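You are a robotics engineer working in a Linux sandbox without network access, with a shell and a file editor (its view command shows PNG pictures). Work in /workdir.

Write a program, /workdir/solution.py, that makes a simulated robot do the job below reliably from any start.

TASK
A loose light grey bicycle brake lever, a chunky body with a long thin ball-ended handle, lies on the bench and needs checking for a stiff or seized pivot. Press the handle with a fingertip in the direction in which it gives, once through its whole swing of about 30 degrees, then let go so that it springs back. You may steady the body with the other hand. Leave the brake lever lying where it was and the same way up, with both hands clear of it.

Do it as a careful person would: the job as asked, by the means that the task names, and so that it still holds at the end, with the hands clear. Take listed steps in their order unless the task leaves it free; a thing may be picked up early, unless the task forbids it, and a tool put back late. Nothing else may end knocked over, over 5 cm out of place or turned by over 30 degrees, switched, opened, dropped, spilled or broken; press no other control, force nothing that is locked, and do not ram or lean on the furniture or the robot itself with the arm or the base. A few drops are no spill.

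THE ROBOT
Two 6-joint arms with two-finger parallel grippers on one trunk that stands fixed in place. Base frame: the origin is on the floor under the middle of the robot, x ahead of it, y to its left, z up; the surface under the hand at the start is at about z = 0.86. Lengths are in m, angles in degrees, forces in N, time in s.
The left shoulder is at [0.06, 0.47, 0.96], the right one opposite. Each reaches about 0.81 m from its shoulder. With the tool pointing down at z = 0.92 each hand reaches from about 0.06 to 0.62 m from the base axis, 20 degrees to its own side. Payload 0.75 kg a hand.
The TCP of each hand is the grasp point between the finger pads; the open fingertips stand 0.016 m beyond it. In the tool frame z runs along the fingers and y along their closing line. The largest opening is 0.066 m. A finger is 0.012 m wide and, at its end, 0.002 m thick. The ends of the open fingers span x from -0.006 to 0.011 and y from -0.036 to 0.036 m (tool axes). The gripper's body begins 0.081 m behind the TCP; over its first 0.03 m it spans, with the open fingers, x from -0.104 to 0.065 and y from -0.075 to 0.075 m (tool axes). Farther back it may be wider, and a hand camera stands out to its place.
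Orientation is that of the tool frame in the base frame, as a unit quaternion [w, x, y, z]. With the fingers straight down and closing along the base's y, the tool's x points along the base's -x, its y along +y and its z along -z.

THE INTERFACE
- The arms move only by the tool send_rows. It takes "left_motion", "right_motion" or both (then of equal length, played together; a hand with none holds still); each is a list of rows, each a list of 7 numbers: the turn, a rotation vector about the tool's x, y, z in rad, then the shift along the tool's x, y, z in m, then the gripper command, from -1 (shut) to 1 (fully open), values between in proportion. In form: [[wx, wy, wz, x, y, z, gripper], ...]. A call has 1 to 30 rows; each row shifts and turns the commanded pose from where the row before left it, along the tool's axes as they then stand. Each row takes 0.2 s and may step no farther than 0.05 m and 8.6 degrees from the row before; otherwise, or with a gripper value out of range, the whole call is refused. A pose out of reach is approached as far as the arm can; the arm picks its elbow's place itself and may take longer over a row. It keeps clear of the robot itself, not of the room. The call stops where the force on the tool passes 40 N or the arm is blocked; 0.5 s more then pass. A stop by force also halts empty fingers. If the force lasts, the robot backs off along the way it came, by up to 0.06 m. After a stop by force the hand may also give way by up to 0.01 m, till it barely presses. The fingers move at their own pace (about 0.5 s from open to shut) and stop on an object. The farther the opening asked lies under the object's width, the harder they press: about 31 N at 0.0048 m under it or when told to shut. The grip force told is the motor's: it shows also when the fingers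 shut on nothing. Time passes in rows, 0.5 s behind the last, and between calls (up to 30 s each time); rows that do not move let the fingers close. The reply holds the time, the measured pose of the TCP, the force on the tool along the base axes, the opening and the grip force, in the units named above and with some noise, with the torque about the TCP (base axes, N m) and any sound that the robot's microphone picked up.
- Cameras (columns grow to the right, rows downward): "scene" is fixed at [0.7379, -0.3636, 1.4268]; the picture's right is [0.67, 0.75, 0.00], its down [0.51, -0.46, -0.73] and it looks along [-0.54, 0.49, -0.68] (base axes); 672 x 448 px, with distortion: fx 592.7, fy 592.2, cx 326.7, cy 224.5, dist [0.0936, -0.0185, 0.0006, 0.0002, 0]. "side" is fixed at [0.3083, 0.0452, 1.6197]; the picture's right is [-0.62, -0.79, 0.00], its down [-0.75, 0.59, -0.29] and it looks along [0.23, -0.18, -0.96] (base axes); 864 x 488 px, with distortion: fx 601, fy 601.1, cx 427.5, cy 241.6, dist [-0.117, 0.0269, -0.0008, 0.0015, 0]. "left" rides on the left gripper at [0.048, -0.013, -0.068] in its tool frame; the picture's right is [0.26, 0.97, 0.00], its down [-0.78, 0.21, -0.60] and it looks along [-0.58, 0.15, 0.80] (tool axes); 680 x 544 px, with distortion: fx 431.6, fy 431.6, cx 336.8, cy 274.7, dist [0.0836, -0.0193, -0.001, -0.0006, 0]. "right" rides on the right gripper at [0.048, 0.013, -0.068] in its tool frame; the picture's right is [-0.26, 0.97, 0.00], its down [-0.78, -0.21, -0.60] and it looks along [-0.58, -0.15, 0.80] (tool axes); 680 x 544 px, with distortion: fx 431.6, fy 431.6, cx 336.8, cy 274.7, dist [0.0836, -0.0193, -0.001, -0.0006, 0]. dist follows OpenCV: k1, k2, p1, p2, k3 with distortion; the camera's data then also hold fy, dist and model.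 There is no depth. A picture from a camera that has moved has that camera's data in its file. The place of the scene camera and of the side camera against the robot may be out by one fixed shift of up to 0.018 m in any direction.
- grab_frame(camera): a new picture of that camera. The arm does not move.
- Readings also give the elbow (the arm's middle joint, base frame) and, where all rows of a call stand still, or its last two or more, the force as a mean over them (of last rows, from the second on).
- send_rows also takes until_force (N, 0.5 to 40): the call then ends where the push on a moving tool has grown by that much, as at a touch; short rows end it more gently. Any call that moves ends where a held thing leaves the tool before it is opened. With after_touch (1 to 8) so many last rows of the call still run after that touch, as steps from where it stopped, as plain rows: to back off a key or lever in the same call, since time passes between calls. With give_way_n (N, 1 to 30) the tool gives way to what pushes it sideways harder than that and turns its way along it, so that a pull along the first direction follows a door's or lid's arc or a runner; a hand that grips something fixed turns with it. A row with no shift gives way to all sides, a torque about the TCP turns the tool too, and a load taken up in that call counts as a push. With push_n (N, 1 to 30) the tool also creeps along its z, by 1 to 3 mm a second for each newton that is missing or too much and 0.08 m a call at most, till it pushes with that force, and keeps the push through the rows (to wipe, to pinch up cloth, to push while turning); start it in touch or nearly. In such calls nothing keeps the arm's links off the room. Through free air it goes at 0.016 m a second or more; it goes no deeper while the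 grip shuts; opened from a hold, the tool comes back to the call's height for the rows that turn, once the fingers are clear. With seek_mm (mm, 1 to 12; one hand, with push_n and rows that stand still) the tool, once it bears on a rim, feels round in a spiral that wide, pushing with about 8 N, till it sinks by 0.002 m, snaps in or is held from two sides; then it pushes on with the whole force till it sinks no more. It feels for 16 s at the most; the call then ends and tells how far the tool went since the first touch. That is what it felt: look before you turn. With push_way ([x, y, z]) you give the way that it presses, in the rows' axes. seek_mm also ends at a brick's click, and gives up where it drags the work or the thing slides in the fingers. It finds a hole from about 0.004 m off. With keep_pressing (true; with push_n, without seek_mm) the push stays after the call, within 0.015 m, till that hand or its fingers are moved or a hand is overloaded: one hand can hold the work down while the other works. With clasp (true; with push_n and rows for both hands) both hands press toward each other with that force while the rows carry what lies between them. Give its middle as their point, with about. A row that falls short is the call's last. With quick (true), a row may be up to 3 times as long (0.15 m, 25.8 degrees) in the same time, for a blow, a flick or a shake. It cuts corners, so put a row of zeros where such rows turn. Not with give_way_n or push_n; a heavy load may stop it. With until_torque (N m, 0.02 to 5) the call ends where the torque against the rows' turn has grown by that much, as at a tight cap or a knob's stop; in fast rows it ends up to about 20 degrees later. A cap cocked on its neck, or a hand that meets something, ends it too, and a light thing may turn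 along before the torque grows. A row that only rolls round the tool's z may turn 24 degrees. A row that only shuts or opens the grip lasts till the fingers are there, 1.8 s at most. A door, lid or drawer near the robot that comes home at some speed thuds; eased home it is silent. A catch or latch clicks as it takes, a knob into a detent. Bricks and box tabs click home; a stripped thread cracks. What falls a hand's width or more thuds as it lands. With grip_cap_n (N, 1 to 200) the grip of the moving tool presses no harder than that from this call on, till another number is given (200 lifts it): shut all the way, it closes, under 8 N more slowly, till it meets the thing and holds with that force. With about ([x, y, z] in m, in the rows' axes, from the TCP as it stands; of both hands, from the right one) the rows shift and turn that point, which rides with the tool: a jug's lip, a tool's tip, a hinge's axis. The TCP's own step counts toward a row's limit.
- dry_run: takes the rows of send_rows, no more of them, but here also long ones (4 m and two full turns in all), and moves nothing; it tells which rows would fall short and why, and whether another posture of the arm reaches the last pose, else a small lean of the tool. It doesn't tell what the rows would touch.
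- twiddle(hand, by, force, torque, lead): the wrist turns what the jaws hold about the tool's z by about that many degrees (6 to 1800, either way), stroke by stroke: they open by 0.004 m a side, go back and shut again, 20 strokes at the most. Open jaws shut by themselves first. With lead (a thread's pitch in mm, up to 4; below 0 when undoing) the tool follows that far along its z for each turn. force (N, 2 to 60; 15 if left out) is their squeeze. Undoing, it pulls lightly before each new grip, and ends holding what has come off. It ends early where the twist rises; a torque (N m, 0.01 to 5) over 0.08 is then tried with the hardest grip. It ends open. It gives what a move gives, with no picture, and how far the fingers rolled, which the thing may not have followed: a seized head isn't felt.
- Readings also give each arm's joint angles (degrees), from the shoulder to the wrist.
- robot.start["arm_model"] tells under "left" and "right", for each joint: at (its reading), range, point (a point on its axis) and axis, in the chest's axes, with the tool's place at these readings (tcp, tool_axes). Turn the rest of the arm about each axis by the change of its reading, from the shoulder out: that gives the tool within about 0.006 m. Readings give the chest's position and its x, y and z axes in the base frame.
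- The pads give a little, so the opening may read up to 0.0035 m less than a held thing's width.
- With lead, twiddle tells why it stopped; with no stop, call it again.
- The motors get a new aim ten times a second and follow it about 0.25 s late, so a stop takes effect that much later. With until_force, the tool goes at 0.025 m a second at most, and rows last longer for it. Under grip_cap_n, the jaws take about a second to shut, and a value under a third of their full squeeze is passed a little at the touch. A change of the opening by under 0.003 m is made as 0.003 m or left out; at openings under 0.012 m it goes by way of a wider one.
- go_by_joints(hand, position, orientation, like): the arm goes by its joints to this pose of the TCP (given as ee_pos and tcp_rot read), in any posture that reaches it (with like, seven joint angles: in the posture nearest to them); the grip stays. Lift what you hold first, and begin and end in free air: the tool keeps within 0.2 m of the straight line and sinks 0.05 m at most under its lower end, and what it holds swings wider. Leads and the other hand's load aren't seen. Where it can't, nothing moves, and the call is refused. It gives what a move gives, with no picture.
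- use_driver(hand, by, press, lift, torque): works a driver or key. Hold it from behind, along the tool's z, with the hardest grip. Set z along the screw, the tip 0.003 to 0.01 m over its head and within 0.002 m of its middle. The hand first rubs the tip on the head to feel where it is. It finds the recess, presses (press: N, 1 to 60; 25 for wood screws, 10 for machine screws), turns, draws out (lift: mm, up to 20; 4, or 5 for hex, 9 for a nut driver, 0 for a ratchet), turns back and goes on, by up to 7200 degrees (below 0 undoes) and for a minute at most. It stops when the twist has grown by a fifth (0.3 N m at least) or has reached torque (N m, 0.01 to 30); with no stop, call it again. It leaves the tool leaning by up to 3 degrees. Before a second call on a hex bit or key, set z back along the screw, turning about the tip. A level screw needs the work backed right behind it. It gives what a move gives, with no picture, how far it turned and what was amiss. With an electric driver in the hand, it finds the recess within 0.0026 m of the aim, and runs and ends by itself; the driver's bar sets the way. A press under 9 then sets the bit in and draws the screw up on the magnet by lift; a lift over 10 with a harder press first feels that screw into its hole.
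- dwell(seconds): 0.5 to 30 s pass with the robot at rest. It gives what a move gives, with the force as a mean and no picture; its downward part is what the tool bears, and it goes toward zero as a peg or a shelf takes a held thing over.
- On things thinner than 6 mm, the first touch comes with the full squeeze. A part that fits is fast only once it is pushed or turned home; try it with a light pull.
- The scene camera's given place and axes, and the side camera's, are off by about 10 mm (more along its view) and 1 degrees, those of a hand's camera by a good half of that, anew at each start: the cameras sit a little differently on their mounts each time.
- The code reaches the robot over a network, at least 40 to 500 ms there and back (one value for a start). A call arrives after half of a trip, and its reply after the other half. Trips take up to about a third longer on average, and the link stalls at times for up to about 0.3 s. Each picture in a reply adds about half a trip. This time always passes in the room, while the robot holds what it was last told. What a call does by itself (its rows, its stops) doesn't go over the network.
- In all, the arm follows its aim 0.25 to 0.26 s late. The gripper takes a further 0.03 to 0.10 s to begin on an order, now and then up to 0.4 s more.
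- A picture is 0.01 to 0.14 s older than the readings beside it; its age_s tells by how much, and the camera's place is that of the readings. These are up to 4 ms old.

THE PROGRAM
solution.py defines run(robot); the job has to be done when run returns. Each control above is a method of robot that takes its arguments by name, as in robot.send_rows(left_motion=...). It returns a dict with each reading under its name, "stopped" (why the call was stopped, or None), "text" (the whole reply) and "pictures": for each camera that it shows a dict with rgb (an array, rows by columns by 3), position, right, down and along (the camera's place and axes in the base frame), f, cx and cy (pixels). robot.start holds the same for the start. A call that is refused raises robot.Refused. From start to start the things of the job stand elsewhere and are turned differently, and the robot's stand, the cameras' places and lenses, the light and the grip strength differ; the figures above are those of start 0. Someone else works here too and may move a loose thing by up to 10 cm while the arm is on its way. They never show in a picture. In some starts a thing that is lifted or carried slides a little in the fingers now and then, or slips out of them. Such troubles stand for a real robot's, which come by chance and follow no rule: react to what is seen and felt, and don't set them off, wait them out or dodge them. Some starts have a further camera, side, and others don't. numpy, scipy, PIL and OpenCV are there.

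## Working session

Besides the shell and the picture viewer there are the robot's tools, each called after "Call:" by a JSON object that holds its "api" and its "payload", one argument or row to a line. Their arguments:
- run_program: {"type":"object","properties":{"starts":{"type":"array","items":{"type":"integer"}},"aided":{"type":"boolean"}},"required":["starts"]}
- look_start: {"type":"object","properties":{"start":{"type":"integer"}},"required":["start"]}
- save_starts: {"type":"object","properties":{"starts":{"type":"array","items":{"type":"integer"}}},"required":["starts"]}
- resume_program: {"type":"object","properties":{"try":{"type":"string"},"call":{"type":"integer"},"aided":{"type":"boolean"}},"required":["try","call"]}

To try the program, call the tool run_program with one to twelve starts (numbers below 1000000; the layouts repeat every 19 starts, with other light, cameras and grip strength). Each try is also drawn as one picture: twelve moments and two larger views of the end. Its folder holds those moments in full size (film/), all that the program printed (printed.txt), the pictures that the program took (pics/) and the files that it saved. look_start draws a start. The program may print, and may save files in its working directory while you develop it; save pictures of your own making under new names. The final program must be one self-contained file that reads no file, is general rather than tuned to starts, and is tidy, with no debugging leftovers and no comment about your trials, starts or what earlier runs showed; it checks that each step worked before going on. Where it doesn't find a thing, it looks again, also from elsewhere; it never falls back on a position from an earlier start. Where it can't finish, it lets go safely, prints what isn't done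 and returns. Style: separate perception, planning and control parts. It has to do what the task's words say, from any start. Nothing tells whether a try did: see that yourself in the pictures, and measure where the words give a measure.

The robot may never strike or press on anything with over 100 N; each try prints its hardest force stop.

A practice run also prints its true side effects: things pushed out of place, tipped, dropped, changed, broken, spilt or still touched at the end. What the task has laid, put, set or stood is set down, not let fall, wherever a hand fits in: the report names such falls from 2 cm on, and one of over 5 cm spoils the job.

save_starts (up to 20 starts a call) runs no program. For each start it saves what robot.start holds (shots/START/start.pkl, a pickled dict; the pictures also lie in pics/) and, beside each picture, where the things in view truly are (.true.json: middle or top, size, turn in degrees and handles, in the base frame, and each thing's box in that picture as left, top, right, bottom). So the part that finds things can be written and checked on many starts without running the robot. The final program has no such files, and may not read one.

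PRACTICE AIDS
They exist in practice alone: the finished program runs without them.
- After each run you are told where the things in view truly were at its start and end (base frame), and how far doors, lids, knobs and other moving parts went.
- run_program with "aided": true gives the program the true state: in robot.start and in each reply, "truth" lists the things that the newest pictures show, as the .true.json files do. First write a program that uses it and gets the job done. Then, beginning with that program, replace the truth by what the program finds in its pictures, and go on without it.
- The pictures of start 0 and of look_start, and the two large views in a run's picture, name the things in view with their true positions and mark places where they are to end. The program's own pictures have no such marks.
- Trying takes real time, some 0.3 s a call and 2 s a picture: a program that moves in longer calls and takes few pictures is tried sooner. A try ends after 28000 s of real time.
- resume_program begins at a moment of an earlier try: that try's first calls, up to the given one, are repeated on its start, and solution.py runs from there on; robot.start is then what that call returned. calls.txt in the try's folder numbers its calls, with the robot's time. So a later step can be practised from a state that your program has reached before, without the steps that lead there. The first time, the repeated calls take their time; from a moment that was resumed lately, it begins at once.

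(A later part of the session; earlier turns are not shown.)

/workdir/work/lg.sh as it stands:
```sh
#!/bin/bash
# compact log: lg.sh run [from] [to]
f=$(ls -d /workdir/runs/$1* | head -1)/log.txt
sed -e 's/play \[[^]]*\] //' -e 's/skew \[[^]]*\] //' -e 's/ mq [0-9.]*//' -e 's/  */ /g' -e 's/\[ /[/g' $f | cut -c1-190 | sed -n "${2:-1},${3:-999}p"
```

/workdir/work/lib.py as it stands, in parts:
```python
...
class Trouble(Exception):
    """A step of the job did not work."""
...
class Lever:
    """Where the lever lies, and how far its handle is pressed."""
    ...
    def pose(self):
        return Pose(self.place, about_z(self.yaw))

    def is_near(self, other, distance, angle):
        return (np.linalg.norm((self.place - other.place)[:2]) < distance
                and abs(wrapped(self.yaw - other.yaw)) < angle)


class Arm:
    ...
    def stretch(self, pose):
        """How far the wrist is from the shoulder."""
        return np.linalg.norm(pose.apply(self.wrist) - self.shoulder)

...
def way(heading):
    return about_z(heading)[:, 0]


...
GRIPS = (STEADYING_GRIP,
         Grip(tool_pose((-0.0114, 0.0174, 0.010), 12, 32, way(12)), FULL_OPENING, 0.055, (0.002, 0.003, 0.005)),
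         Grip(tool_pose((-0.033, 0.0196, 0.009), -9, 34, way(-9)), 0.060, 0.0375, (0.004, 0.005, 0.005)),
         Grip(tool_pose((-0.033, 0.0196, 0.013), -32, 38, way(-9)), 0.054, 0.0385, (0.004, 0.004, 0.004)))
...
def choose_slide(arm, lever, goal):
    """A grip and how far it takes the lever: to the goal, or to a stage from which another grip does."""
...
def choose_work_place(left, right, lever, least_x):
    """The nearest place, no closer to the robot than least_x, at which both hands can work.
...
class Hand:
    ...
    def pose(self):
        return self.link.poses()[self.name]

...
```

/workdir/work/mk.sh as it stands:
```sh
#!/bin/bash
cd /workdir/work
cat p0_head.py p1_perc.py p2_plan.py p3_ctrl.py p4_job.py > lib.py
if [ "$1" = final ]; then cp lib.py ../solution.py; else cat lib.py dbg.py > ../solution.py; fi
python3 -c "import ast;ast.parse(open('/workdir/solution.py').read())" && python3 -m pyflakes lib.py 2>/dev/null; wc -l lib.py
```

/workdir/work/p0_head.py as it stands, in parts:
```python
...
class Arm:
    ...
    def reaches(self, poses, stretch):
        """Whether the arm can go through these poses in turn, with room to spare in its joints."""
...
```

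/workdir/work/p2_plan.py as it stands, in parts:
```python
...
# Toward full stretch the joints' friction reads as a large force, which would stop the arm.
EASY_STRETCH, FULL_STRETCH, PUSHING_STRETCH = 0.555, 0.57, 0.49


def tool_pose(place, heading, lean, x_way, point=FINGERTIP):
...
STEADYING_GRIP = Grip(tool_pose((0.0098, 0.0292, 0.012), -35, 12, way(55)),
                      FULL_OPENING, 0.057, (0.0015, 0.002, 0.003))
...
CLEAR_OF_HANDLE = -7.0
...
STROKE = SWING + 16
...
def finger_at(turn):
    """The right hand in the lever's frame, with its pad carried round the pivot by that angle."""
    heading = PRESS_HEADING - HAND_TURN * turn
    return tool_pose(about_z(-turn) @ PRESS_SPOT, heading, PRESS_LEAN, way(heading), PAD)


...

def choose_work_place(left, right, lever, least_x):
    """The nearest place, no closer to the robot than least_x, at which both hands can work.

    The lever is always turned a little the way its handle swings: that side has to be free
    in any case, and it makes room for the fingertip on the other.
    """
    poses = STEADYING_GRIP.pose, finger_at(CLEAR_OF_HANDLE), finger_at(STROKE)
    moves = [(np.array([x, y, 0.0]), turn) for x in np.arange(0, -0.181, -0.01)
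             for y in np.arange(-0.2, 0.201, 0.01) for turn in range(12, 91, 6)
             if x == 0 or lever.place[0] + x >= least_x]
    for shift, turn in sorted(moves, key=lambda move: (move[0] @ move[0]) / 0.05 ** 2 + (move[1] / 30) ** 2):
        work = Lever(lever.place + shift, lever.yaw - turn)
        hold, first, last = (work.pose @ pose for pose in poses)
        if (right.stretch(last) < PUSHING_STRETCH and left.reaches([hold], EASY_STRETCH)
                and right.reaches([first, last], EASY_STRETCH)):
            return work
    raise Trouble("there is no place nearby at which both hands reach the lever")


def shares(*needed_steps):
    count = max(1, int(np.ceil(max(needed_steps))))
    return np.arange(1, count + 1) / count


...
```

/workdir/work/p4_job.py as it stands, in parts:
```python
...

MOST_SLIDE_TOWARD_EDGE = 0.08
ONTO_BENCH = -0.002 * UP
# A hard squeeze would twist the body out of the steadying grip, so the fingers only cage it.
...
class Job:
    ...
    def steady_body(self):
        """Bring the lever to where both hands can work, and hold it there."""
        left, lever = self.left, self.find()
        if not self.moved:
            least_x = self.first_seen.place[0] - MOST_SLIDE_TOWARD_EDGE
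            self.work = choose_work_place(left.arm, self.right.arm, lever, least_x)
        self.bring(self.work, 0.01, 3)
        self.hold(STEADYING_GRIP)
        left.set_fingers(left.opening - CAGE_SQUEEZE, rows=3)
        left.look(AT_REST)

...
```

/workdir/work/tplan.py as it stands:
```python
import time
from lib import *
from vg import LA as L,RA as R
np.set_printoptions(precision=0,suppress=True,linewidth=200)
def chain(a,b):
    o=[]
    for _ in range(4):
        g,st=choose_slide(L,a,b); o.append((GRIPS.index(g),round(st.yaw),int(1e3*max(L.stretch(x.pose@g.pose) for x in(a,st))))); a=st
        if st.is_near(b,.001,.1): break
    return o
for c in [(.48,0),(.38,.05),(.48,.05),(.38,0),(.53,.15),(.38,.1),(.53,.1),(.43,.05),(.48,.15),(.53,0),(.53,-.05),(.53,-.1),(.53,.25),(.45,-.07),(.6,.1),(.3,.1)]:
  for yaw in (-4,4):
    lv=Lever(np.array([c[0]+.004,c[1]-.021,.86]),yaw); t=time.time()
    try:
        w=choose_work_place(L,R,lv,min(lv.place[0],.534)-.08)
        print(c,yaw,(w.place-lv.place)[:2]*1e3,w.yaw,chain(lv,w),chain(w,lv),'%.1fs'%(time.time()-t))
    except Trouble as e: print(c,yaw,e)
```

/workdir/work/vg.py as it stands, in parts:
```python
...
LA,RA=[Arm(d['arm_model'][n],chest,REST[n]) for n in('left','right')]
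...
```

```bash
cd /workdir/work && cat > tmc.py <<'E'
import sys,collections
from lib import *
from vg import LA as L,RA as R
from multiprocessing import Pool
np.set_printoptions(precision=0,suppress=True,linewidth=200)
LAY=[(.48,0)]*2+[(.38,.05)]+[(.48,.05)]*6+[(.38,0)]+[(.53,.15)]*2+[(.38,.1)]+[(.53,.1)]*2+[(.43,.05)]*2+[(.48,.15),(.53,0)]
def chain(a,b,rng):
    o=[]
    for _ in range(5):
        g,st=choose_slide(L,a,b); o.append((GRIPS.index(g),int(1e3*max(L.stretch(x.pose@g.pose) for x in(a,st)))))
        if st.is_near(b,.001,.1): return o
        a=Lever(st.place+rng.normal(size=3)*[.003,.003,0],st.yaw+rng.normal()*2)
    raise Trouble('loop')
def one(k):
    rng=np.random.default_rng(k); c=LAY[k%19]
    p0=np.array([c[0]+.004,c[1]-.021,.858])+rng.normal(size=3)*[.006,.006,.003]
    a=rng.uniform(0,360); p=p0+way(a)*D*rng.uniform(.4,1)
    lv=Lever(p,rng.normal()*3)
    try:
        w=choose_work_place(L,R,lv,p0[0]-.08)
        c1=chain(lv,w,rng)
        w2=Lever(w.place+rng.normal(size=3)*[.006,.006,0],w.yaw+rng.normal()*4)
        c2=chain(w2,lv,rng)
        return c,c1,c2,None,(p-p0),(w.place-p)
    except Trouble as e: return c,None,None,str(e),(p-p0),None
D=float(sys.argv[1])
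res=Pool(4).map(one,range(int(sys.argv[2])))
by=collections.defaultdict(list)
for r in res: by[r[0]].append(r)
for c,rs in by.items():
    ok=[r for r in rs if not r[3]]
    print(c,len(ok),'/',len(rs),'max st',max(s for r in ok for g,s in r[1]+r[2]),'>570:',sum(max(s for g,s in r[1]+r[2])>570 for r in ok),collections.Counter((''.join(str(g) for g,s in r[1]),''.join(str(g) for g,s in r[2])) for r in ok).most_common(6))
    f=[r for r in rs if r[3]]
    if f: print('    ',collections.Counter(r[3][:20] for r in f),[r[4][:2]*1e3 for r in f][:8])
E
nproc; time python3 tmc.py 0 570; time python3 tmc.py 0.1 570
```

```text
2
(0.48, 0) 60 / 60 max st 549 >570: 0 [(('2', '2'), 60)]
(0.38, 0.05) 30 / 30 max st 530 >570: 0 [(('0', '0'), 30)]
(0.48, 0.05) 180 / 180 max st 554 >570: 0 [(('1', '1'), 165), (('2', '2'), 6), (('20', '12'), 3), (('0', '1'), 2), (('0', '0'), 2), (('20', '2'), 1)]
(0.38, 0) 30 / 30 max st 554 >570: 0 [(('0', '0'), 27), (('0', '1'), 2), (('1', '1'), 1)]
(0.53, 0.15) 60 / 60 max st 563 >570: 0 [(('0', '0'), 57), (('10', '01'), 1), (('0', '1'), 1), (('1', '1'), 1)]
(0.38, 0.1) 30 / 30 max st 499 >570: 0 [(('0', '0'), 30)]
(0.53, 0.1) 60 / 60 max st 569 >570: 0 [(('1', '1'), 33), (('1', '01'), 8), (('10', '01'), 8), (('10', '1'), 4), (('10', '0'), 4), (('20', '112'), 1)]
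(0.43, 0.05) 60 / 60 max st 554 >570: 0 [(('0', '0'), 57), (('0', '1'), 3)]
(0.48, 0.15) 30 / 30 max st 553 >570: 0 [(('0', '0'), 29), (('0', '1'), 1)]
(0.53, 0) 30 / 30 max st 555 >570: 0 [(('30', '03'), 18), (('20', '02'), 7), (('30', '13'), 4), (('20', '2'), 1)]
(0.48, 0) 59 / 60 max st 589 >570: 2 [(('0', '0'), 14), (('2', '2'), 13), (('30', '03'), 6), (('1', '1'), 5), (('20', '12'), 5), (('30', '23'), 3)]
     Counter({'the lever is out of ': 1}) [array([ 58., -80.])]
(0.38, 0.05) 30 / 30 max st 554 >570: 0 [(('0', '0'), 20), (('1', '1'), 5), (('2', '2'), 4), (('0', '1'), 1)]
(0.48, 0.05) 180 / 180 max st 568 >570: 0 [(('0', '0'), 74), (('2', '2'), 34), (('1', '1'), 17), (('20', '12'), 14), (('30', '23'), 11), (('30', '03'), 6)]
(0.38, 0) 30 / 30 max st 554 >570: 0 [(('0', '0'), 16), (('2', '2'), 8), (('0', '1'), 3), (('3', '3'), 2), (('1', '1'), 1)]
(0.53, 0.15) 57 / 60 max st 567 >570: 0 [(('0', '0'), 30), (('20', '12'), 6), (('20', '02'), 6), (('1', '1'), 5), (('10', '1'), 4), (('10', '01'), 3)]
     Counter({'there is no place ne': 3}) [array([-73., -48.]), array([69., 45.]), array([  8., -85.])]
(0.38, 0.1) 30 / 30 max st 548 >570: 0 [(('0', '0'), 29), (('0', '1'), 1)]
(0.53, 0.1) 55 / 60 max st 566 >570: 0 [(('0', '0'), 22), (('20', '02'), 10), (('20', '12'), 4), (('30', '03'), 4), (('10', '1'), 4), (('10', '01'), 4)]
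     Counter({'there is no place ne': 5}) [array([-3., 45.]), array([-71.,  40.]), array([-32.,  44.]), array([88., 47.]), array([  6., -55.])]
(0.43, 0.05) 60 / 60 max st 553 >570: 0 [(('0', '0'), 40), (('2', '2'), 13), (('1', '1'), 5), (('3', '3'), 1), (('2', '12'), 1)]
(0.48, 0.15) 30 / 30 max st 555 >570: 0 [(('0', '0'), 25), (('1', '1'), 4), (('0', '1'), 1)]
(0.53, 0) 23 / 30 max st 582 >570: 5 [(('30', '03'), 16), (('1', '1'), 2), (('20', '12'), 2), (('20', '02'), 2), (('20', '2'), 1)]
     Counter({'there is no place ne': 5, 'the lever is out of ': 2}) [array([-52., -43.]), array([ 67., -61.]), array([-63.,  66.]), array([ 39., -21.]), array([-33.,  27.]), array([ -6., -45.]), array([  3., -99.])]
real	0m45.465s
user	1m29.728s
sys	0m0.113s

real	0m48.324s
user	1m34.591s
sys	0m0.058s
```

```bash
cd /workdir/work && for d in ../runs/02[1-3]*; do echo -n "$(basename $d) "; grep -m1 overview $d/log.txt | sed 's/overview (array(//;s/np.float64//' | cut -c1-80 | tr '\n' ' '; grep -m1 "look0" $d/log.txt | cut -c1-60| tr '\n' ' '; grep -m1 "^work" $d/log.txt; done
```

```text
021_start11 [470.2, -20.8, 860. ]), (0.2)) (-0.0, [0.48, 0.0, 0.882], -90.0, 0)      look0 l  x4 [484.3 -22.1 857.2] yaw 1.2 sw 0.0 skew [-0 work [-60.  40.   0.] -30.0
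021_start16 [529.5,  -9.4, 860. ]), (-1.4)) (-0.0, [0.53, 0.0, 0.882], -90.0, 0)      look0 l  x4 [526.8 -29.4 862.1] yaw -0.2 sw 0.0 skew [1 work [-70.  90.   0.] -42.0
021_start2 [488.7,  15.1, 860. ]), (1.1)) (-0.0, [0.48, 0.05, 0.882], -90.0, 0)      look0 l  x4 [487.4  34.8 851.5] yaw 3.2 sw -0.0 skew [- work [-50. -10.   0.] -36.0
021_start7 [397.8,  90.9, 860. ]), (-0.5)) (-0.0, [0.38, 0.1, 0.882], -90.0, 0)      look0 l  x4 [381.1  86.2 854.4] yaw -1.3 sw 0.0 skew [  work [-20.   0.   0.] -24.0
021_start8 [532. ,  81.2, 860. ]), (0.0)) (-0.0, [0.53, 0.1, 0.882], -90.0, 0)      look0 l  x4 [535.6  87.5 855.2] yaw 2.6 sw -0.0 skew [  work [-80.   0.   0.] -48.0
022_start6 [484.8,  19.8, 860. ]), (-0.6)) (-0.0, [0.48, 0.05, 0.882], -90.0, 0)      look0 l  x4 [486.9  24.9 860.4] yaw -0.4 sw 0.0 skew [- work [-20. -30.   0.] -48.0
022_start9 [526.2, 135.2, 860. ]), (0.5)) (-0.0, [0.53, 0.15, 0.882], -90.0, 0)      look0 l  x4 [536.8 123.8 860.9] yaw -3.5 sw 0.0 skew [- work [-60. -90.   0.] -54.0
023_start0 [483.8,  -9.4, 860. ]), (-0.1)) (-0.0, [0.48, 0.0, 0.882], -90.0, 0)      look0 l  x4 [483.9 -19.7 859.1] yaw -1.9 sw 0.0 skew [- work [-70.  20.   0.] -24.0
023_start1 [385.6,  24.5, 860. ]), (-0.7)) (-0.0, [0.38, 0.05, 0.882], -90.0, 0)      look0 l  x4 [376.3  25.4 860. ] yaw 0.7 sw 0.0 skew [ 3 work [-10.   0.   0.] -18.0
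023_start10 [479.6,  25.5, 860. ]), (2.7)) (-0.0, [0.48, 0.05, 0.882], -90.0, 0)      look0 l  x4 [479.6  19.7 863.3] yaw -1.5 sw 0.0 skew [- work [-50.   0.   0.] -30.0
023_start12 [528.6,  76.8, 860. ]), (0.4)) (-0.0, [0.53, 0.1, 0.882], -90.0, 0)      look0 l  x4 [529.3  80.7 856.5] yaw 0.9 sw 0.0 skew [ 1 work [-60.   0.   0.] -48.0
023_start13 [472.8,  44.3, 860. ]), (-0.6)) (-0.0, [0.48, 0.05, 0.882], -90.0, 0)      look0 l  x4 [483.6  22.3 862.5] yaw -2.8 sw 0.0 skew [- work [-50.  10.   0.] -29.999999999999996
023_start17 [481.6,  19.5, 860. ]), (0.4)) (-0.0, [0.48, 0.05, 0.882], -90.0, 0)      look0 l  x4 [481.7  29.  855.5] yaw -0.7 sw 0.0 skew [- work [-50. -10.   0.] -30.0
023_start18 [413.6,  17.7, 860. ]), (-0.3)) (-0.0, [0.43, 0.05, 0.882], -90.0, 0)      look0 l  x4 [436.9  41.7 853.1] yaw 3.6 sw -0.0 skew [- work [-30. -10.   0.] -30.0
023_start4 [370.9, -25. , 860. ]), (0.1)) (-0.0, [0.38, 0.0, 0.882], -90.0, 0)      look0 l  x4 [389.4 -10.5 853.1] yaw 3.6 sw -0.0 skew [- work [-10. -10.   0.] -18.0
```

```bash
cd /workdir/work && python3 - <<'E'
def sub(f,a,b):
    s=open(f).read(); assert s.count(a)==1,(f,a,s.count(a)); open(f,'w').write(s.replace(a,b))
s=open('p2_plan.py').read()
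i=s.index('def choose_work_place'); j=s.index('def shares')
s=s[:i]+'''def choose_work_place(left, right, lever, first_seen):
    """The nearest place at which both hands can work, and not much nearer to the bench's edge than it lay at first.

    The lever is always turned a little the way its handle swings: that side has to be free
    in any case, and it makes room for the fingertip on the other.
    """
    def toward_edge(shift):
        return first_seen.place[0] - lever.place[0] - shift[0] if shift[0] < 0 else 0

    def cost(move):
        shift, turn = move
        return shift @ shift / 0.05 ** 2 + (turn / 30) ** 2 + (max(toward_edge(shift) - 0.07, 0) / 0.01) ** 2

    shifts = [np.array([x, y, 0.0]) for x in np.arange(0, -0.181, -0.01) for y in np.arange(-0.2, 0.201, 0.01)]
    moves = [(shift, turn) for shift in shifts if toward_edge(shift) < MOST_SLIDE_TOWARD_EDGE
             for turn in range(12, 91, 6)]
    for shift, turn in sorted(moves, key=cost):
        work = Lever(lever.place + shift, lever.yaw - turn)
        hold, first, last = (work.pose @ pose for pose in
                             (STEADYING_GRIP.pose, finger_at(CLEAR_OF_HANDLE), finger_at(STROKE)))
        if (right.stretch(last) < PUSHING_STRETCH and left.reaches([hold], EASY_STRETCH)
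                and right.reaches([first, last], EASY_STRETCH)):
            return work
    raise Trouble("there is no place nearby at which both hands reach the lever")


'''+s[j:]
s=s.replace('''    for shift, turn in sorted(moves, key=cost):
        work = Lever(lever.place + shift, lever.yaw - turn)
        hold, first, last = (work.pose @ pose for pose in
                             (STEADYING_GRIP.pose, finger_at(CLEAR_OF_HANDLE), finger_at(STROKE)))
''','''    poses = STEADYING_GRIP.pose, finger_at(CLEAR_OF_HANDLE), finger_at(STROKE)
    for shift, turn in sorted(moves, key=cost):
        work = Lever(lever.place + shift, lever.yaw - turn)
        hold, first, last = (work.pose @ pose for pose in poses)
''')
s=s.replace('''EASY_STRETCH, FULL_STRETCH, PUSHING_STRETCH = 0.555, 0.57, 0.49
''','''EASY_STRETCH, FULL_STRETCH, PUSHING_STRETCH = 0.555, 0.57, 0.49
MOST_SLIDE_TOWARD_EDGE = 0.12
''')
open('p2_plan.py','w').write(s)
sub('p4_job.py','MOST_SLIDE_TOWARD_EDGE = 0.08\n','')
sub('p4_job.py','''            least_x = self.first_seen.place[0] - MOST_SLIDE_TOWARD_EDGE
            self.work = choose_work_place(left.arm, self.right.arm, lever, least_x)
''','''            self.work = choose_work_place(left.arm, self.right.arm, lever, self.first_seen)
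''')
sub('tmc.py','p0[0]-.08','Lever(p0+rng.normal(size=3)*.012,0)')
sub('tmc.py',"'max st',","'x',int(1e3*min(r[5][0]+r[4][0] for r in ok)),'max st',")
sub('tplan.py','min(lv.place[0],.534)-.08','lv')
E
./mk.sh; time python3 tmc.py 0 380; time python3 tmc.py 0.1 380
```

```text
1118 lib.py
(0.48, 0) 40 / 40 x -70 max st 554 >570: 0 [(('2', '2'), 35), (('2', '12'), 3), (('20', '2'), 1), (('20', '12'), 1)]
(0.38, 0.05) 20 / 20 x -20 max st 525 >570: 0 [(('0', '0'), 20)]
(0.48, 0.05) 120 / 120 x -60 max st 554 >570: 0 [(('1', '1'), 111), (('20', '12'), 4), (('2', '2'), 3), (('0', '0'), 2)]
(0.38, 0) 20 / 20 x -20 max st 554 >570: 0 [(('0', '0'), 17), (('0', '1'), 3)]
(0.53, 0.15) 40 / 40 x -80 max st 566 >570: 0 [(('0', '0'), 38), (('0', '1'), 1), (('10', '0'), 1)]
(0.38, 0.1) 20 / 20 x -20 max st 495 >570: 0 [(('0', '0'), 20)]
(0.53, 0.1) 40 / 40 x -89 max st 569 >570: 0 [(('1', '1'), 15), (('10', '01'), 11), (('10', '1'), 6), (('1', '01'), 4), (('1', '0'), 2), (('20', '02'), 1)]
(0.43, 0.05) 40 / 40 x -30 max st 554 >570: 0 [(('0', '0'), 34), (('0', '1'), 6)]
(0.48, 0.15) 20 / 20 x -49 max st 561 >570: 0 [(('0', '0'), 20)]
(0.53, 0) 20 / 20 x -99 max st 561 >570: 0 [(('30', '03'), 11), (('30', '13'), 5), (('20', '02'), 2), (('20', '12'), 2)]
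(0.48, 0) 40 / 40 x -87 max st 566 >570: 0 [(('2', '2'), 10), (('0', '0'), 9), (('30', '03'), 4), (('20', '12'), 4), (('1', '1'), 3), (('30', '23'), 3)]
(0.38, 0.05) 20 / 20 x -78 max st 554 >570: 0 [(('0', '0'), 15), (('1', '1'), 2), (('2', '2'), 2), (('0', '1'), 1)]
(0.48, 0.05) 120 / 120 x -94 max st 568 >570: 0 [(('0', '0'), 46), (('2', '2'), 18), (('1', '1'), 15), (('20', '12'), 10), (('0', '1'), 7), (('30', '13'), 5)]
(0.38, 0) 20 / 20 x -91 max st 554 >570: 0 [(('0', '0'), 13), (('2', '2'), 4), (('3', '3'), 2), (('1', '1'), 1)]
(0.53, 0.15) 40 / 40 x -89 max st 561 >570: 0 [(('0', '0'), 22), (('1', '1'), 4), (('20', '12'), 4), (('10', '01'), 4), (('20', '02'), 2), (('1', '01'), 2)]
(0.38, 0.1) 20 / 20 x -79 max st 542 >570: 0 [(('0', '0'), 20)]
(0.53, 0.1) 40 / 40 x -88 max st 568 >570: 0 [(('0', '0'), 17), (('20', '02'), 6), (('30', '03'), 5), (('20', '12'), 4), (('10', '01'), 4), (('1', '1'), 2)]
(0.43, 0.05) 40 / 40 x -72 max st 553 >570: 0 [(('0', '0'), 24), (('2', '2'), 9), (('1', '1'), 4), (('2', '12'), 2), (('3', '3'), 1)]
(0.48, 0.15) 20 / 20 x -85 max st 559 >570: 0 [(('0', '0'), 17), (('1', '1'), 2), (('1', '01'), 1)]
(0.53, 0) 19 / 20 x -97 max st 582 >570: 5 [(('30', '03'), 13), (('20', '12'), 2), (('30', '13'), 1), (('0', '0'), 1), (('1', '1'), 1), (('1', '01'), 1)]
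     Counter({'the lever is out of ': 1}) [array([ 67., -61.])]
real	0m30.919s
user	1m0.529s
sys	0m0.128s

real	0m34.357s
user	1m6.494s
sys	0m0.098s
```

Call:
{"api": "run_program", "payload": {
  "starts": [12,27,35,24,28,34,33,22],
  "aided": true
}}

```text
start 12: the program ran to its end; ended at 145 s after 96 calls; force stops 0; side effects: none; picture: runs/024_start12/film.png
truly, at the start (base frame, m): brake lever arm middle [0.599, 0.042, 0.903], turned to -0.0 degrees (shut 0.0, open 30.0); brake lever middle [0.53, 0.1, 0.882], turned -90.0 degrees; spanner middle [0.68, 0.27, 0.864], turned -96.0 degrees; right bench drawer middle [0.574, -0.2, 0.723], slid to 0.0 (shut 0.0, open 0.34); sanding block middle [0.69, -0.18, 0.875], turned -170.0 degrees; hex key middle [0.76, 0.31, 0.862], turned -110.0 degrees; short mudguard middle [0.49, -0.5, 0.886], turned -92.0 degrees; nut middle [0.74, 0.37, 0.864], turned -140.0 degrees
truly, at the end (base frame, m): brake lever arm middle [0.6, 0.042, 0.903], turned to -0.0 degrees (shut 0.0, open 30.0); brake lever middle [0.531, 0.101, 0.882], turned -90.0 degrees; short mudguard middle [0.49, -0.5, 0.886], turned -92.0 degrees; sanding block middle [0.69, -0.18, 0.875], turned -170.0 degrees; right bench drawer middle [0.574, -0.2, 0.723], slid to 0.0 (shut 0.0, open 0.34); spanner middle [0.68, 0.27, 0.864], turned -96.0 degrees
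truly, parts that move: brake lever arm turns from 0 (shut) to 30 (open) degrees: -0 at the start, -0 to 30 on the way, -0 at the end; right bench drawer slides from 0 (shut) to 340 (open) mm: 0 at the start, 0 to 0 on the way, 0 at the end
The handle gave 30 degrees.
The handle sprang back.
The lever lies where it was.

start 27: the program ran to its end; ended at 148 s after 105 calls; force stops 0; side effects: none; picture: runs/024_start27/film.png
truly, at the start (base frame, m): brake lever arm middle [0.599, 0.041, 0.903], turned to -0.0 degrees (shut 0.0, open 30.0); brake lever middle [0.53, 0.1, 0.882], turned -90.0 degrees; sanding block middle [0.69, -0.18, 0.875], turned -170.0 degrees; right bench drawer middle [0.574, -0.2, 0.723], slid to 0.0 (shut 0.0, open 0.34)
truly, at the end (base frame, m): brake lever arm middle [0.599, 0.04, 0.903], turned to -0.0 degrees (shut 0.0, open 30.0); brake lever middle [0.53, 0.098, 0.882], turned -90.0 degrees; short mudguard middle [0.49, -0.5, 0.886], turned -92.0 degrees; sanding block middle [0.69, -0.18, 0.875], turned -170.0 degrees; right bench drawer middle [0.574, -0.2, 0.723], slid to 0.0 (shut 0.0, open 0.34); spanner middle [0.68, 0.27, 0.864], turned -96.0 degrees
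truly, parts that move: brake lever arm turns from 0 (shut) to 30 (open) degrees: -0 at the start, -0 to 30 on the way, -0 at the end; right bench drawer slides from 0 (shut) to 340 (open) mm: 0 at the start, 0 to 0 on the way, 0 at the end
The handle gave 31 degrees.
The handle sprang back.
The lever lies where it was.

start 35: the program ran to its end; ended at 182 s after 112 calls; force stops 0; side effects: none; picture: runs/024_start35/film.png
truly, at the start (base frame, m): brake lever arm middle [0.599, -0.058, 0.903], turned to -0.0 degrees (shut 0.0, open 30.0); brake lever middle [0.53, 0.0, 0.882], turned -90.0 degrees; spanner middle [0.68, 0.17, 0.864], turned -96.0 degrees; hex key middle [0.76, 0.21, 0.862], turned -110.0 degrees
truly, at the end (base frame, m): brake lever arm middle [0.602, -0.067, 0.903], turned to -0.0 degrees (shut 0.0, open 30.0); brake lever middle [0.535, -0.006, 0.882], turned -92.0 degrees; sanding block middle [0.69, -0.28, 0.875], turned -170.0 degrees; short mudguard middle [0.49, -0.6, 0.886], turned -92.0 degrees; right bench drawer middle [0.574, -0.3, 0.723], slid to 0.0 (shut 0.0, open 0.34); spanner middle [0.68, 0.17, 0.864], turned -96.0 degrees; cross screwdriver middle [0.66, 0.41, 0.875], turned -85.0 degrees
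truly, parts that move: brake lever arm turns from 0 (shut) to 30 (open) degrees: -0 at the start, -0 to 30 on the way, -0 at the end; right bench drawer slides from 0 (shut) to 340 (open) mm: 0 at the start, 0 to 0 on the way, 0 at the end
The handle gave 31 degrees.
The handle sprang back.
The lever lies where it was.

start 24: the program ran to its end; ended at 125 s after 82 calls; force stops 0; side effects: none; picture: runs/024_start24/film.png
truly, at the start (base frame, m): brake lever arm middle [0.599, 0.092, 0.903], turned to -0.0 degrees (shut 0.0, open 30.0); brake lever middle [0.53, 0.15, 0.882], turned -90.0 degrees; sanding block middle [0.69, -0.13, 0.875], turned -170.0 degrees; right bench drawer middle [0.574, -0.15, 0.723], slid to 0.0 (shut 0.0, open 0.34); short mudguard middle [0.49, -0.45, 0.886], turned -92.0 degrees
truly, at the end (base frame, m): brake lever arm middle [0.601, 0.09, 0.903], turned to -0.0 degrees (shut 0.0, open 30.0); brake lever middle [0.532, 0.148, 0.882], turned -90.0 degrees; short mudguard middle [0.49, -0.45, 0.886], turned -92.0 degrees; spanner middle [0.68, 0.32, 0.864], turned -96.0 degrees; sanding block middle [0.69, -0.13, 0.875], turned -170.0 degrees; right bench drawer middle [0.574, -0.15, 0.723], slid to 0.0 (shut 0.0, open 0.34); tyre lever middle [0.496, -0.07, 0.707], turned -174.0 degrees
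truly, parts that move: brake lever arm turns from 0 (shut) to 30 (open) degrees: -0 at the start, -0 to 30 on the way, -0 at the end; right bench drawer slides from 0 (shut) to 340 (open) mm: 0 at the start, 0 to 0 on the way, 0 at the end
The handle gave 30 degrees.
The handle sprang back.
The lever lies where it was.

start 28: the program ran to its end; ended at 141 s after 114 calls; force stops 0; side effects: none; picture: runs/024_start28/film.png
truly, at the start (base frame, m): brake lever arm middle [0.599, 0.091, 0.903], turned to -0.0 degrees (shut 0.0, open 30.0); brake lever middle [0.53, 0.15, 0.882], turned -90.0 degrees; sanding block middle [0.69, -0.13, 0.875], turned -170.0 degrees; right bench drawer middle [0.574, -0.15, 0.723], slid to 0.0 (shut 0.0, open 0.34); short mudguard middle [0.49, -0.45, 0.886], turned -92.0 degrees; spanner middle [0.68, 0.32, 0.864], turned -96.0 degrees
truly, at the end (base frame, m): brake lever arm middle [0.599, 0.089, 0.903], turned to -0.0 degrees (shut 0.0, open 30.0); short mudguard middle [0.49, -0.45, 0.886], turned -92.0 degrees; brake lever middle [0.53, 0.148, 0.882], turned -91.0 degrees; sanding block middle [0.69, -0.13, 0.875], turned -170.0 degrees; right bench drawer middle [0.574, -0.15, 0.723], slid to 0.0 (shut 0.0, open 0.34); spanner middle [0.68, 0.32, 0.864], turned -96.0 degrees
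truly, parts that move: brake lever arm turns from 0 (shut) to 30 (open) degrees: -0 at the start, -0 to 30 on the way, -0 at the end; right bench drawer slides from 0 (shut) to 340 (open) mm: 0 at the start, 0 to 0 on the way, 0 at the end; gauge needle turns from 0 (shut) to 240 (open) degrees: -0 at the start, -0 to -0 on the way, -0 at the end
The handle gave 30 degrees.
The handle sprang back.
trouble: the lever could not be slid into place
The lever lies where it was.

start 34: the program ran to its end; ended at 159 s after 123 calls; force stops 0; side effects: none; picture: runs/024_start34/film.png
truly, at the start (base frame, m): brake lever arm middle [0.549, 0.092, 0.903], turned to -0.0 degrees (shut 0.0, open 30.0); brake lever middle [0.48, 0.15, 0.882], turned -90.0 degrees; sanding block middle [0.64, -0.13, 0.875], turned -170.0 degrees; spanner middle [0.63, 0.32, 0.864], turned -96.0 degrees; right bench drawer middle [0.524, -0.15, 0.723], slid to 0.0 (shut 0.0, open 0.34)
truly, at the end (base frame, m): brake lever arm middle [0.582, 0.055, 0.903], turned to -0.0 degrees (shut 0.0, open 30.0); short mudguard middle [0.44, -0.45, 0.886], turned -92.0 degrees; brake lever middle [0.514, 0.116, 0.882], turned -92.0 degrees; spanner middle [0.63, 0.32, 0.864], turned -96.0 degrees; sanding block middle [0.64, -0.13, 0.875], turned -170.0 degrees; right bench drawer middle [0.524, -0.15, 0.723], slid to 0.0 (shut 0.0, open 0.34); hex key middle [0.71, 0.36, 0.862], turned -110.0 degrees; scooter wheel middle [0.71, 0.1, 0.885], turned -180.0 degrees
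truly, parts that move: brake lever arm turns from 0 (shut) to 30 (open) degrees: -0 at the start, -0 to 30 on the way, -0 at the end; right bench drawer slides from 0 (shut) to 340 (open) mm: 0 at the start, 0 to 0 on the way, 0 at the end; parts scale tare button slides from 0 (shut) to 2 (open) mm: -0 at the start, -0 to -0 on the way, -0 at the end
trouble: the left hand did not get to its place at the lever
trouble: the left hand's camera lost sight of the lever
The handle gave 32 degrees.
The handle sprang back.
The lever lies where it was.

start 33: the program ran to its end; ended at 127 s after 84 calls; force stops 0; side effects: none; picture: runs/024_start33/film.png
truly, at the start (base frame, m): brake lever arm middle [0.499, -0.008, 0.903], turned to -0.0 degrees (shut 0.0, open 30.0); brake lever middle [0.43, 0.05, 0.882], turned -90.0 degrees; spanner middle [0.58, 0.22, 0.864], turned -96.0 degrees; sanding block middle [0.59, -0.23, 0.875], turned -170.0 degrees; hex key middle [0.66, 0.26, 0.862], turned -110.0 degrees; scooter wheel middle [0.66, 0.0, 0.885], turned 180.0 degrees; nut middle [0.64, 0.32, 0.864], turned -140.0 degrees; hub nut middle [0.72, 0.145, 0.944], turned 180.0 degrees; nut middle [0.64, 0.355, 0.864], turned -160.0 degrees; wheel hub middle [0.72, 0.145, 0.909], turned 180.0 degrees; cross screwdriver middle [0.56, 0.46, 0.875], turned -85.0 degrees; nut middle [0.64, 0.39, 0.864], turned 180.0 degrees; short mudguard middle [0.39, -0.55, 0.886], turned -92.0 degrees
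truly, at the end (base frame, m): brake lever arm middle [0.5, -0.006, 0.903], turned to -0.0 degrees (shut 0.0, open 30.0); brake lever middle [0.431, 0.052, 0.882], turned -90.0 degrees; sanding block middle [0.59, -0.23, 0.875], turned -170.0 degrees; spanner middle [0.58, 0.22, 0.864], turned -96.0 degrees; short mudguard middle [0.39, -0.55, 0.886], turned -92.0 degrees; right bench drawer middle [0.474, -0.25, 0.723], slid to 0.0 (shut 0.0, open 0.34); tyre lever middle [0.396, -0.171, 0.707], turned -174.0 degrees; hex key middle [0.66, 0.26, 0.862], turned -110.0 degrees; nut middle [0.64, 0.32, 0.864], turned -140.0 degrees; cross screwdriver middle [0.56, 0.46, 0.875], turned -85.0 degrees; nut middle [0.64, 0.355, 0.864], turned -160.0 degrees; nut middle [0.64, 0.39, 0.864], turned 180.0 degrees; sponge middle [0.73, -0.24, 0.876]; hub nut middle [0.72, 0.145, 0.944], turned 180.0 degrees; wheel hub middle [0.72, 0.145, 0.909], turned 180.0 degrees; scooter wheel middle [0.66, 0.0, 0.885], turned 180.0 degrees
truly, parts that move: brake lever arm turns from 0 (shut) to 30 (open) degrees: -0 at the start, -0 to 30 on the way, -0 at the end; right bench drawer slides from 0 (shut) to 340 (open) mm: 0 at the start, 0 to 0 on the way, 0 at the end; parts scale tare button slides from 0 (shut) to 2 (open) mm: -0 at the start, -0 to -0 on the way, -0 at the end
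The handle gave 30 degrees.
The handle sprang back.
The lever lies where it was.

start 22: the program ran to its end; ended at 162 s after 105 calls; force stops 0; side effects: none; picture: runs/024_start22/film.png
truly, at the start (base frame, m): brake lever arm middle [0.549, -0.008, 0.903], turned to -0.0 degrees (shut 0.0, open 30.0); brake lever middle [0.48, 0.05, 0.882], turned -90.0 degrees; spanner middle [0.63, 0.22, 0.864], turned -96.0 degrees; sanding block middle [0.64, -0.23, 0.875], turned -170.0 degrees
truly, at the end (base frame, m): brake lever arm middle [0.55, -0.009, 0.903], turned to -0.0 degrees (shut 0.0, open 30.0); brake lever middle [0.481, 0.05, 0.882], turned -90.0 degrees; short mudguard middle [0.44, -0.55, 0.886], turned -92.0 degrees; sanding block middle [0.64, -0.23, 0.875], turned -170.0 degrees; spanner middle [0.63, 0.22, 0.864], turned -96.0 degrees; right bench drawer middle [0.524, -0.25, 0.723], slid to 0.0 (shut 0.0, open 0.34); cross screwdriver middle [0.61, 0.46, 0.875], turned -85.0 degrees; hex key middle [0.71, 0.26, 0.862], turned -110.0 degrees; nut middle [0.69, 0.32, 0.864], turned -140.0 degrees; nut middle [0.69, 0.355, 0.864], turned -160.0 degrees; nut middle [0.69, 0.39, 0.864], turned -180.0 degrees
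truly, parts that move: brake lever arm turns from 0 (shut) to 30 (open) degrees: -0 at the start, -0 to 30 on the way, -0 at the end; right bench drawer slides from 0 (shut) to 340 (open) mm: 0 at the start, 0 to 0 on the way, 0 at the end; gauge needle turns from 0 (shut) to 240 (open) degrees: -0 at the start, -0 to -0 on the way, -0 at the end
The handle gave 30 degrees.
The handle sprang back.
The lever lies where it was.
```

```bash
cd /workdir/work && ./lg.sh 024_start34 1 62 | cut -c1-170
```

```text
t4 r travel<withdraw<find<steady_body<p err [-1.8 -2.4 4.7] 1.6 wd 0.368 F [11. 7. 5.] w 65.9 
overview (array([479.1, 134.1, 860. ]), np.float64(0.6)) (-0.0, [0.48, 0.15, 0.882], -90.0, 0)
t14 l travel<find<steady_body<press_hand err [0.1 0.8 -2.8] 0.4 wd 0.456 F [-1. -0. 5.] w 65.9 
 look0 l x4 [485.1 133.7 857. ] yaw -0.3 sw 0.0 q 0.93 0.98 n380 tip [-6.6 0.4 124.9] c -100.5 T (-0.0, [0.48, 0.15, 0.882], -90.0, 0)
work [-30. -30. 0.] -48.0
t20 l move<hold<bring<steady_body<press_ err [0.5 -0.6 0.5] 0.3 wd 0.519 F [-17. 11. -5.] w 65.9 
 look1 l x1 [484.2 131.8 858.7] yaw -1.0 sw 0.0 q 0.82 0.82 n407 tip [6.5 33.4 78.5] c -34.5 T (-0.0, [0.48, 0.15, 0.882], -90.0, 0)
t21 l move<steer<close_in<hold<bring<ste err [-0.8 -0.3 -1.4] 0.2 wd 0.508 F [2. -2. 6.] w 65.9 
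 look2 l x1 [485. 130.7 857.9] yaw -2.4 sw 0.0 q 0.78 0.77 n348 tip [3.4 33.3 39. ] c -33.8 T (-0.0, [0.48, 0.15, 0.882], -90.0, 0)
t23 l move<steer<close_in<hold<bring<ste err [0.8 -0.5 0.7] 0.4 wd 0.516 F [-16. 11. -3.] w 65.9 
 look3 l x1 [484.5 130.8 858.4] yaw -2.0 sw 0.0 q 0.71 0.79 n331 tip [7. 31.6 39.7] c -35.5 T (-0.0, [0.48, 0.15, 0.882], -90.0, 0)
t24 l move<steer<close_in<hold<bring<ste err [3.9 -1.8 26.5] 2.5 wd 0.514 F [6. -2. 32.] w 65.9 
 look4 l x1 [491.5 125.8 857.5] yaw -2.2 sw 0.0 q 0.76 0.70 n338 tip [7.7 31.7 39.6] c -35.3 T (-0.0, [0.486, 0.145, 0.882], -90.0, 0)
t26 l move<steer<close_in<hold<bring<ste err [3.8 -2.8 27.4] 2.7 wd 0.522 F [-24. 16. 23.] w 65.9 
 look5 l x1 [498.7 119.1 857.4] yaw -2.3 sw 0.0 q 0.75 0.70 n335 tip [7.4 32.2 40. ] c -35.0 T (-0.0, [0.493, 0.139, 0.882], -90.0, 0)
t28 l move<steer<close_in<hold<bring<ste err [3.6 -1.5 27.6] 2.9 wd 0.531 F [-24. 18. 24.] w 65.9 
 look6 l x1 [505.1 113.7 857.5] yaw -2.1 sw 0.0 q 0.74 0.71 n333 tip [7.6 32.1 39.8] c -35.0 T (-0.0, [0.5, 0.134, 0.882], -90.0, 0)
t29 l move<steer<close_in<hold<bring<ste err [3.3 -2. 27.5] 2.8 wd 0.538 F [-24. 19. 24.] w 65.9 
 look7 l x1 [510.2 109.8 859.7] yaw -0.8 sw 0.0 q 0.81 0.80 n367 tip [9. 30.1 37.4] c -35.8 T (-0.0, [0.506, 0.128, 0.882], -90.0, 0)
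t31 l move<steer<close_in<hold<bring<ste err [2.9 -2.9 26. ] 2.9 wd 0.540 F [-14. 14. 26.] w 65.9 
 look8 l x1 [515.2 105. 859.6] yaw -0.5 sw 0.0 q 0.85 0.76 n378 tip [8.8 30.4 38.2] c -35.5 T (-0.0, [0.511, 0.123, 0.882], -90.0, 0)
t32 l move<steer<close_in<hold<bring<ste err [2.5 -1.9 26.1] 2.7 wd 0.547 F [-24. 19. 22.] w 65.9 
 look9 l x1 [520.9 99.7 857.9] yaw -1.7 sw 0.0 q 0.81 0.70 n354 tip [7.5 32.2 40.2] c -34.4 T (-0.0, [0.515, 0.119, 0.882], -90.0, 0)
TROUBLE the left hand did not get to its place at the lever
t35 l back_out<back_off<find<steady_body err [-0.7 0.1 -4.7] 0.4 wd 0.553 F [1. 1. -8.] w 65.9 
t39 l travel<find<steady_body<press_hand err [-3.2 0.6 -6.1] 0.8 wd 0.504 F [16. -15. -0.] w 65.9 
 look10 l x5 [521.1 101.8 857.2] yaw 0.0 sw 0.0 q 0.95 0.97 n366 tip [-4.4 -2.4 121.6] c -100.9 T (-0.0, [0.515, 0.119, 0.882], -90.0, 0)
work [-60. -10. 0.] -48.0
t45 l move<hold<bring<steady_body<press_ err [-0.8 0.2 -11.4] 0.9 wd 0.553 F [-18. 13. -3.] w 65.9 
 look11 l x1 [519.4 100.1 859.4] yaw -0.6 sw 0.0 q 0.81 0.82 n377 tip [-3.8 40.9 66. ] c -34.6 T (-0.0, [0.515, 0.119, 0.882], -90.0, 0)
t46 l move<steer<close_in<hold<bring<ste err [-0.4 0.3 -9.9] 0.9 wd 0.554 F [-11. 7. 2.] w 65.9 
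 look12 l x1 [520.3 99.5 858.6] yaw -2.0 sw 0.0 q 0.77 0.73 n327 tip [3.6 33.6 30.4] c -33.8 T (-0.0, [0.515, 0.119, 0.882], -90.0, 0)
t47 l move<steer<close_in<hold<bring<ste err [0. -0.2 -1.9] 0.4 wd 0.560 F [-20. 14. -2.] w 65.9 
 look13 l x1 [520.5 99.3 857.9] yaw -2.1 sw 0.0 q 0.78 0.78 n345 tip [5. 32.1 38.1] c -35.0 T (-0.0, [0.515, 0.119, 0.882], -90.0, 0)
t49 l move<steer<close_in<hold<bring<ste err [-2.7 2.6 -2.4] 0.5 wd 0.557 F [0. -1. 8.] w 65.9 
 look14 l x1 [519.4 100.7 859.9] yaw -1.7 sw 0.0 q 0.73 0.76 n323 tip [8.2 29.9 7.5] c -35.0 T (-0.0, [0.515, 0.119, 0.882], -90.0, 0)
t50 l move<steer<close_in<hold<bring<ste err [-0.4 -1.1 -2.5] 0.4 wd 0.554 F [23. -17. -1.] w 65.9 
 look15 l x1 [519.3 100.5 859.5] yaw -2.2 sw 0.0 q 0.82 0.72 n348 tip [9.7 28. 9.9] c -34.3 T (-0.0, [0.515, 0.118, 0.882], -91.0, 0)
 fingers l 56.0 26.5 
 look16 l x1 [519.8 98.7 860.4] yaw 0.1 sw 0.0 q 0.71 0.70 n286 tip [9.6 28.4 9.8] c -36.2 T (-0.0, [0.515, 0.117, 0.883], -88.0, 1)
t58 l slide<bring<steady_body<press_hand err [9. 0.8 11.2] 2.6 wd 0.551 F [-13. 12. 6.] w 36.2 
 look17 l FAILED x1 [471. 92.7 867.1] yaw -47.3 sw -0.0 q 0.14 0.02 n42 tip [10.2 27.7 11.8] c -35.0 T (-0.0, [0.473, 0.106, 0.894], -103.0, 40)
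 look18 l FAILED x9 [464.1 94.3 858.7] yaw -48.5 sw 0.0 q 0.17 0.24 n64 tip [14.9 32.5 20. ] c -33.9 T (-0.0, [0.473, 0.106, 0.894], -103.0, 40)
TROUBLE the left hand's camera lost sight of the lever
 fingers l 65.9 0.1 
t63 l back_out<back_off<find<steady_body err [0.1 -0.4 1.8] 0.4 wd 0.556 F [1. 0. -9.] w 65.9 
t66 l travel<find<steady_body<press_hand err [-1.7 -0.9 2.9] 0.3 wd 0.506 F [16. -17. 2.] w 65.9 
 look19 l x5 [465.9 93.6 856. ] yaw -42.3 sw 0.0 q 0.97 0.82 n318 tip [35.5 37.3 132.4] c -58.6 T (-0.0, [0.472, 0.104, 0.882], -132.0, 0)
t70 l move<hold<bring<steady_body<press_ err [-0.2 0.4 -3.5] 0.5 wd 0.554 F [-20. 14. -5.] w 65.9 
 look20 l x1 [461. 90.2 859.7] yaw -43.0 sw 0.0 q 0.78 0.85 n403 tip [0.4 38.4 72. ] c -34.3 T (-0.0, [0.472, 0.104, 0.882], -132.0, 0)
t72 l move<steer<close_in<hold<bring<ste err [-1.1 -0.1 -4.1] 0.4 wd 0.540 F [3. -1. 7.] w 65.9 
 look21 l x1 [461.2 89.9 859.9] yaw -43.4 sw 0.0 q 0.77 0.75 n338 tip [4. 31.7 35.3] c -34.6 T (-0.0, [0.472, 0.104, 0.882], -132.0, 0)
t74 l move<steer<close_in<hold<bring<ste err [-0.5 -0.2 -0.2] 0.3 wd 0.540 F [-1. 2. 5.] w 65.9 
 look22 l x1 [461.4 89.8 860.1] yaw -43.6 sw 0.0 q 0.75 0.80 n333 tip [9.7 28.5 11.6] c -34.5 T (-0.0, [0.472, 0.104, 0.882], -132.0, 0)
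 fingers l 56.2 26.6 
 look23 l x1 [462.5 88.5 860. ] yaw -42.1 sw 0.0 q 0.70 0.67 n280 tip [9.4 28.6 11.4] c -36.2 T (-0.0, [0.472, 0.103, 0.882], -130.0, 0)
t78 l slide<bring<steady_body<press_hand err [-0.4 -2.9 2.6] 0.2 wd 0.544 F [-17. 11. -0.] w 56.0 
 look24 l x1 [460.2 88.9 860.7] yaw -47.4 sw 0.0 q 0.64 0.69 n265 tip [9.3 28.4 11.4] c -36.5 T (-0.0, [0.472, 0.103, 0.882], -136.0, 1)
 fingers l 56.3 8.7 
 look25 l x1 [460.3 88.8 860.7] yaw -47.2 sw 0.0 q 0.66 0.69 n266 tip [9.3 28.3 11.3] c -36.7 T (-0.0, [0.472, 0.103, 0.882], -136.0, 1)
t84 r travel<set_fingertip<press_handle err [0.8 -0.3 -1.6] 0.5 wd 0.554 F [-20. -15. -5.] w 46.1 
 look26 r x9 [451.2 86.8 855.6] yaw -42.4 sw 0.0 q 0.00 0.88 n221 tip [103.6 -70.5 100.1] c 44.9 T (-0.0, [0.472, 0.103, 0.883], -136.0, 1)
```

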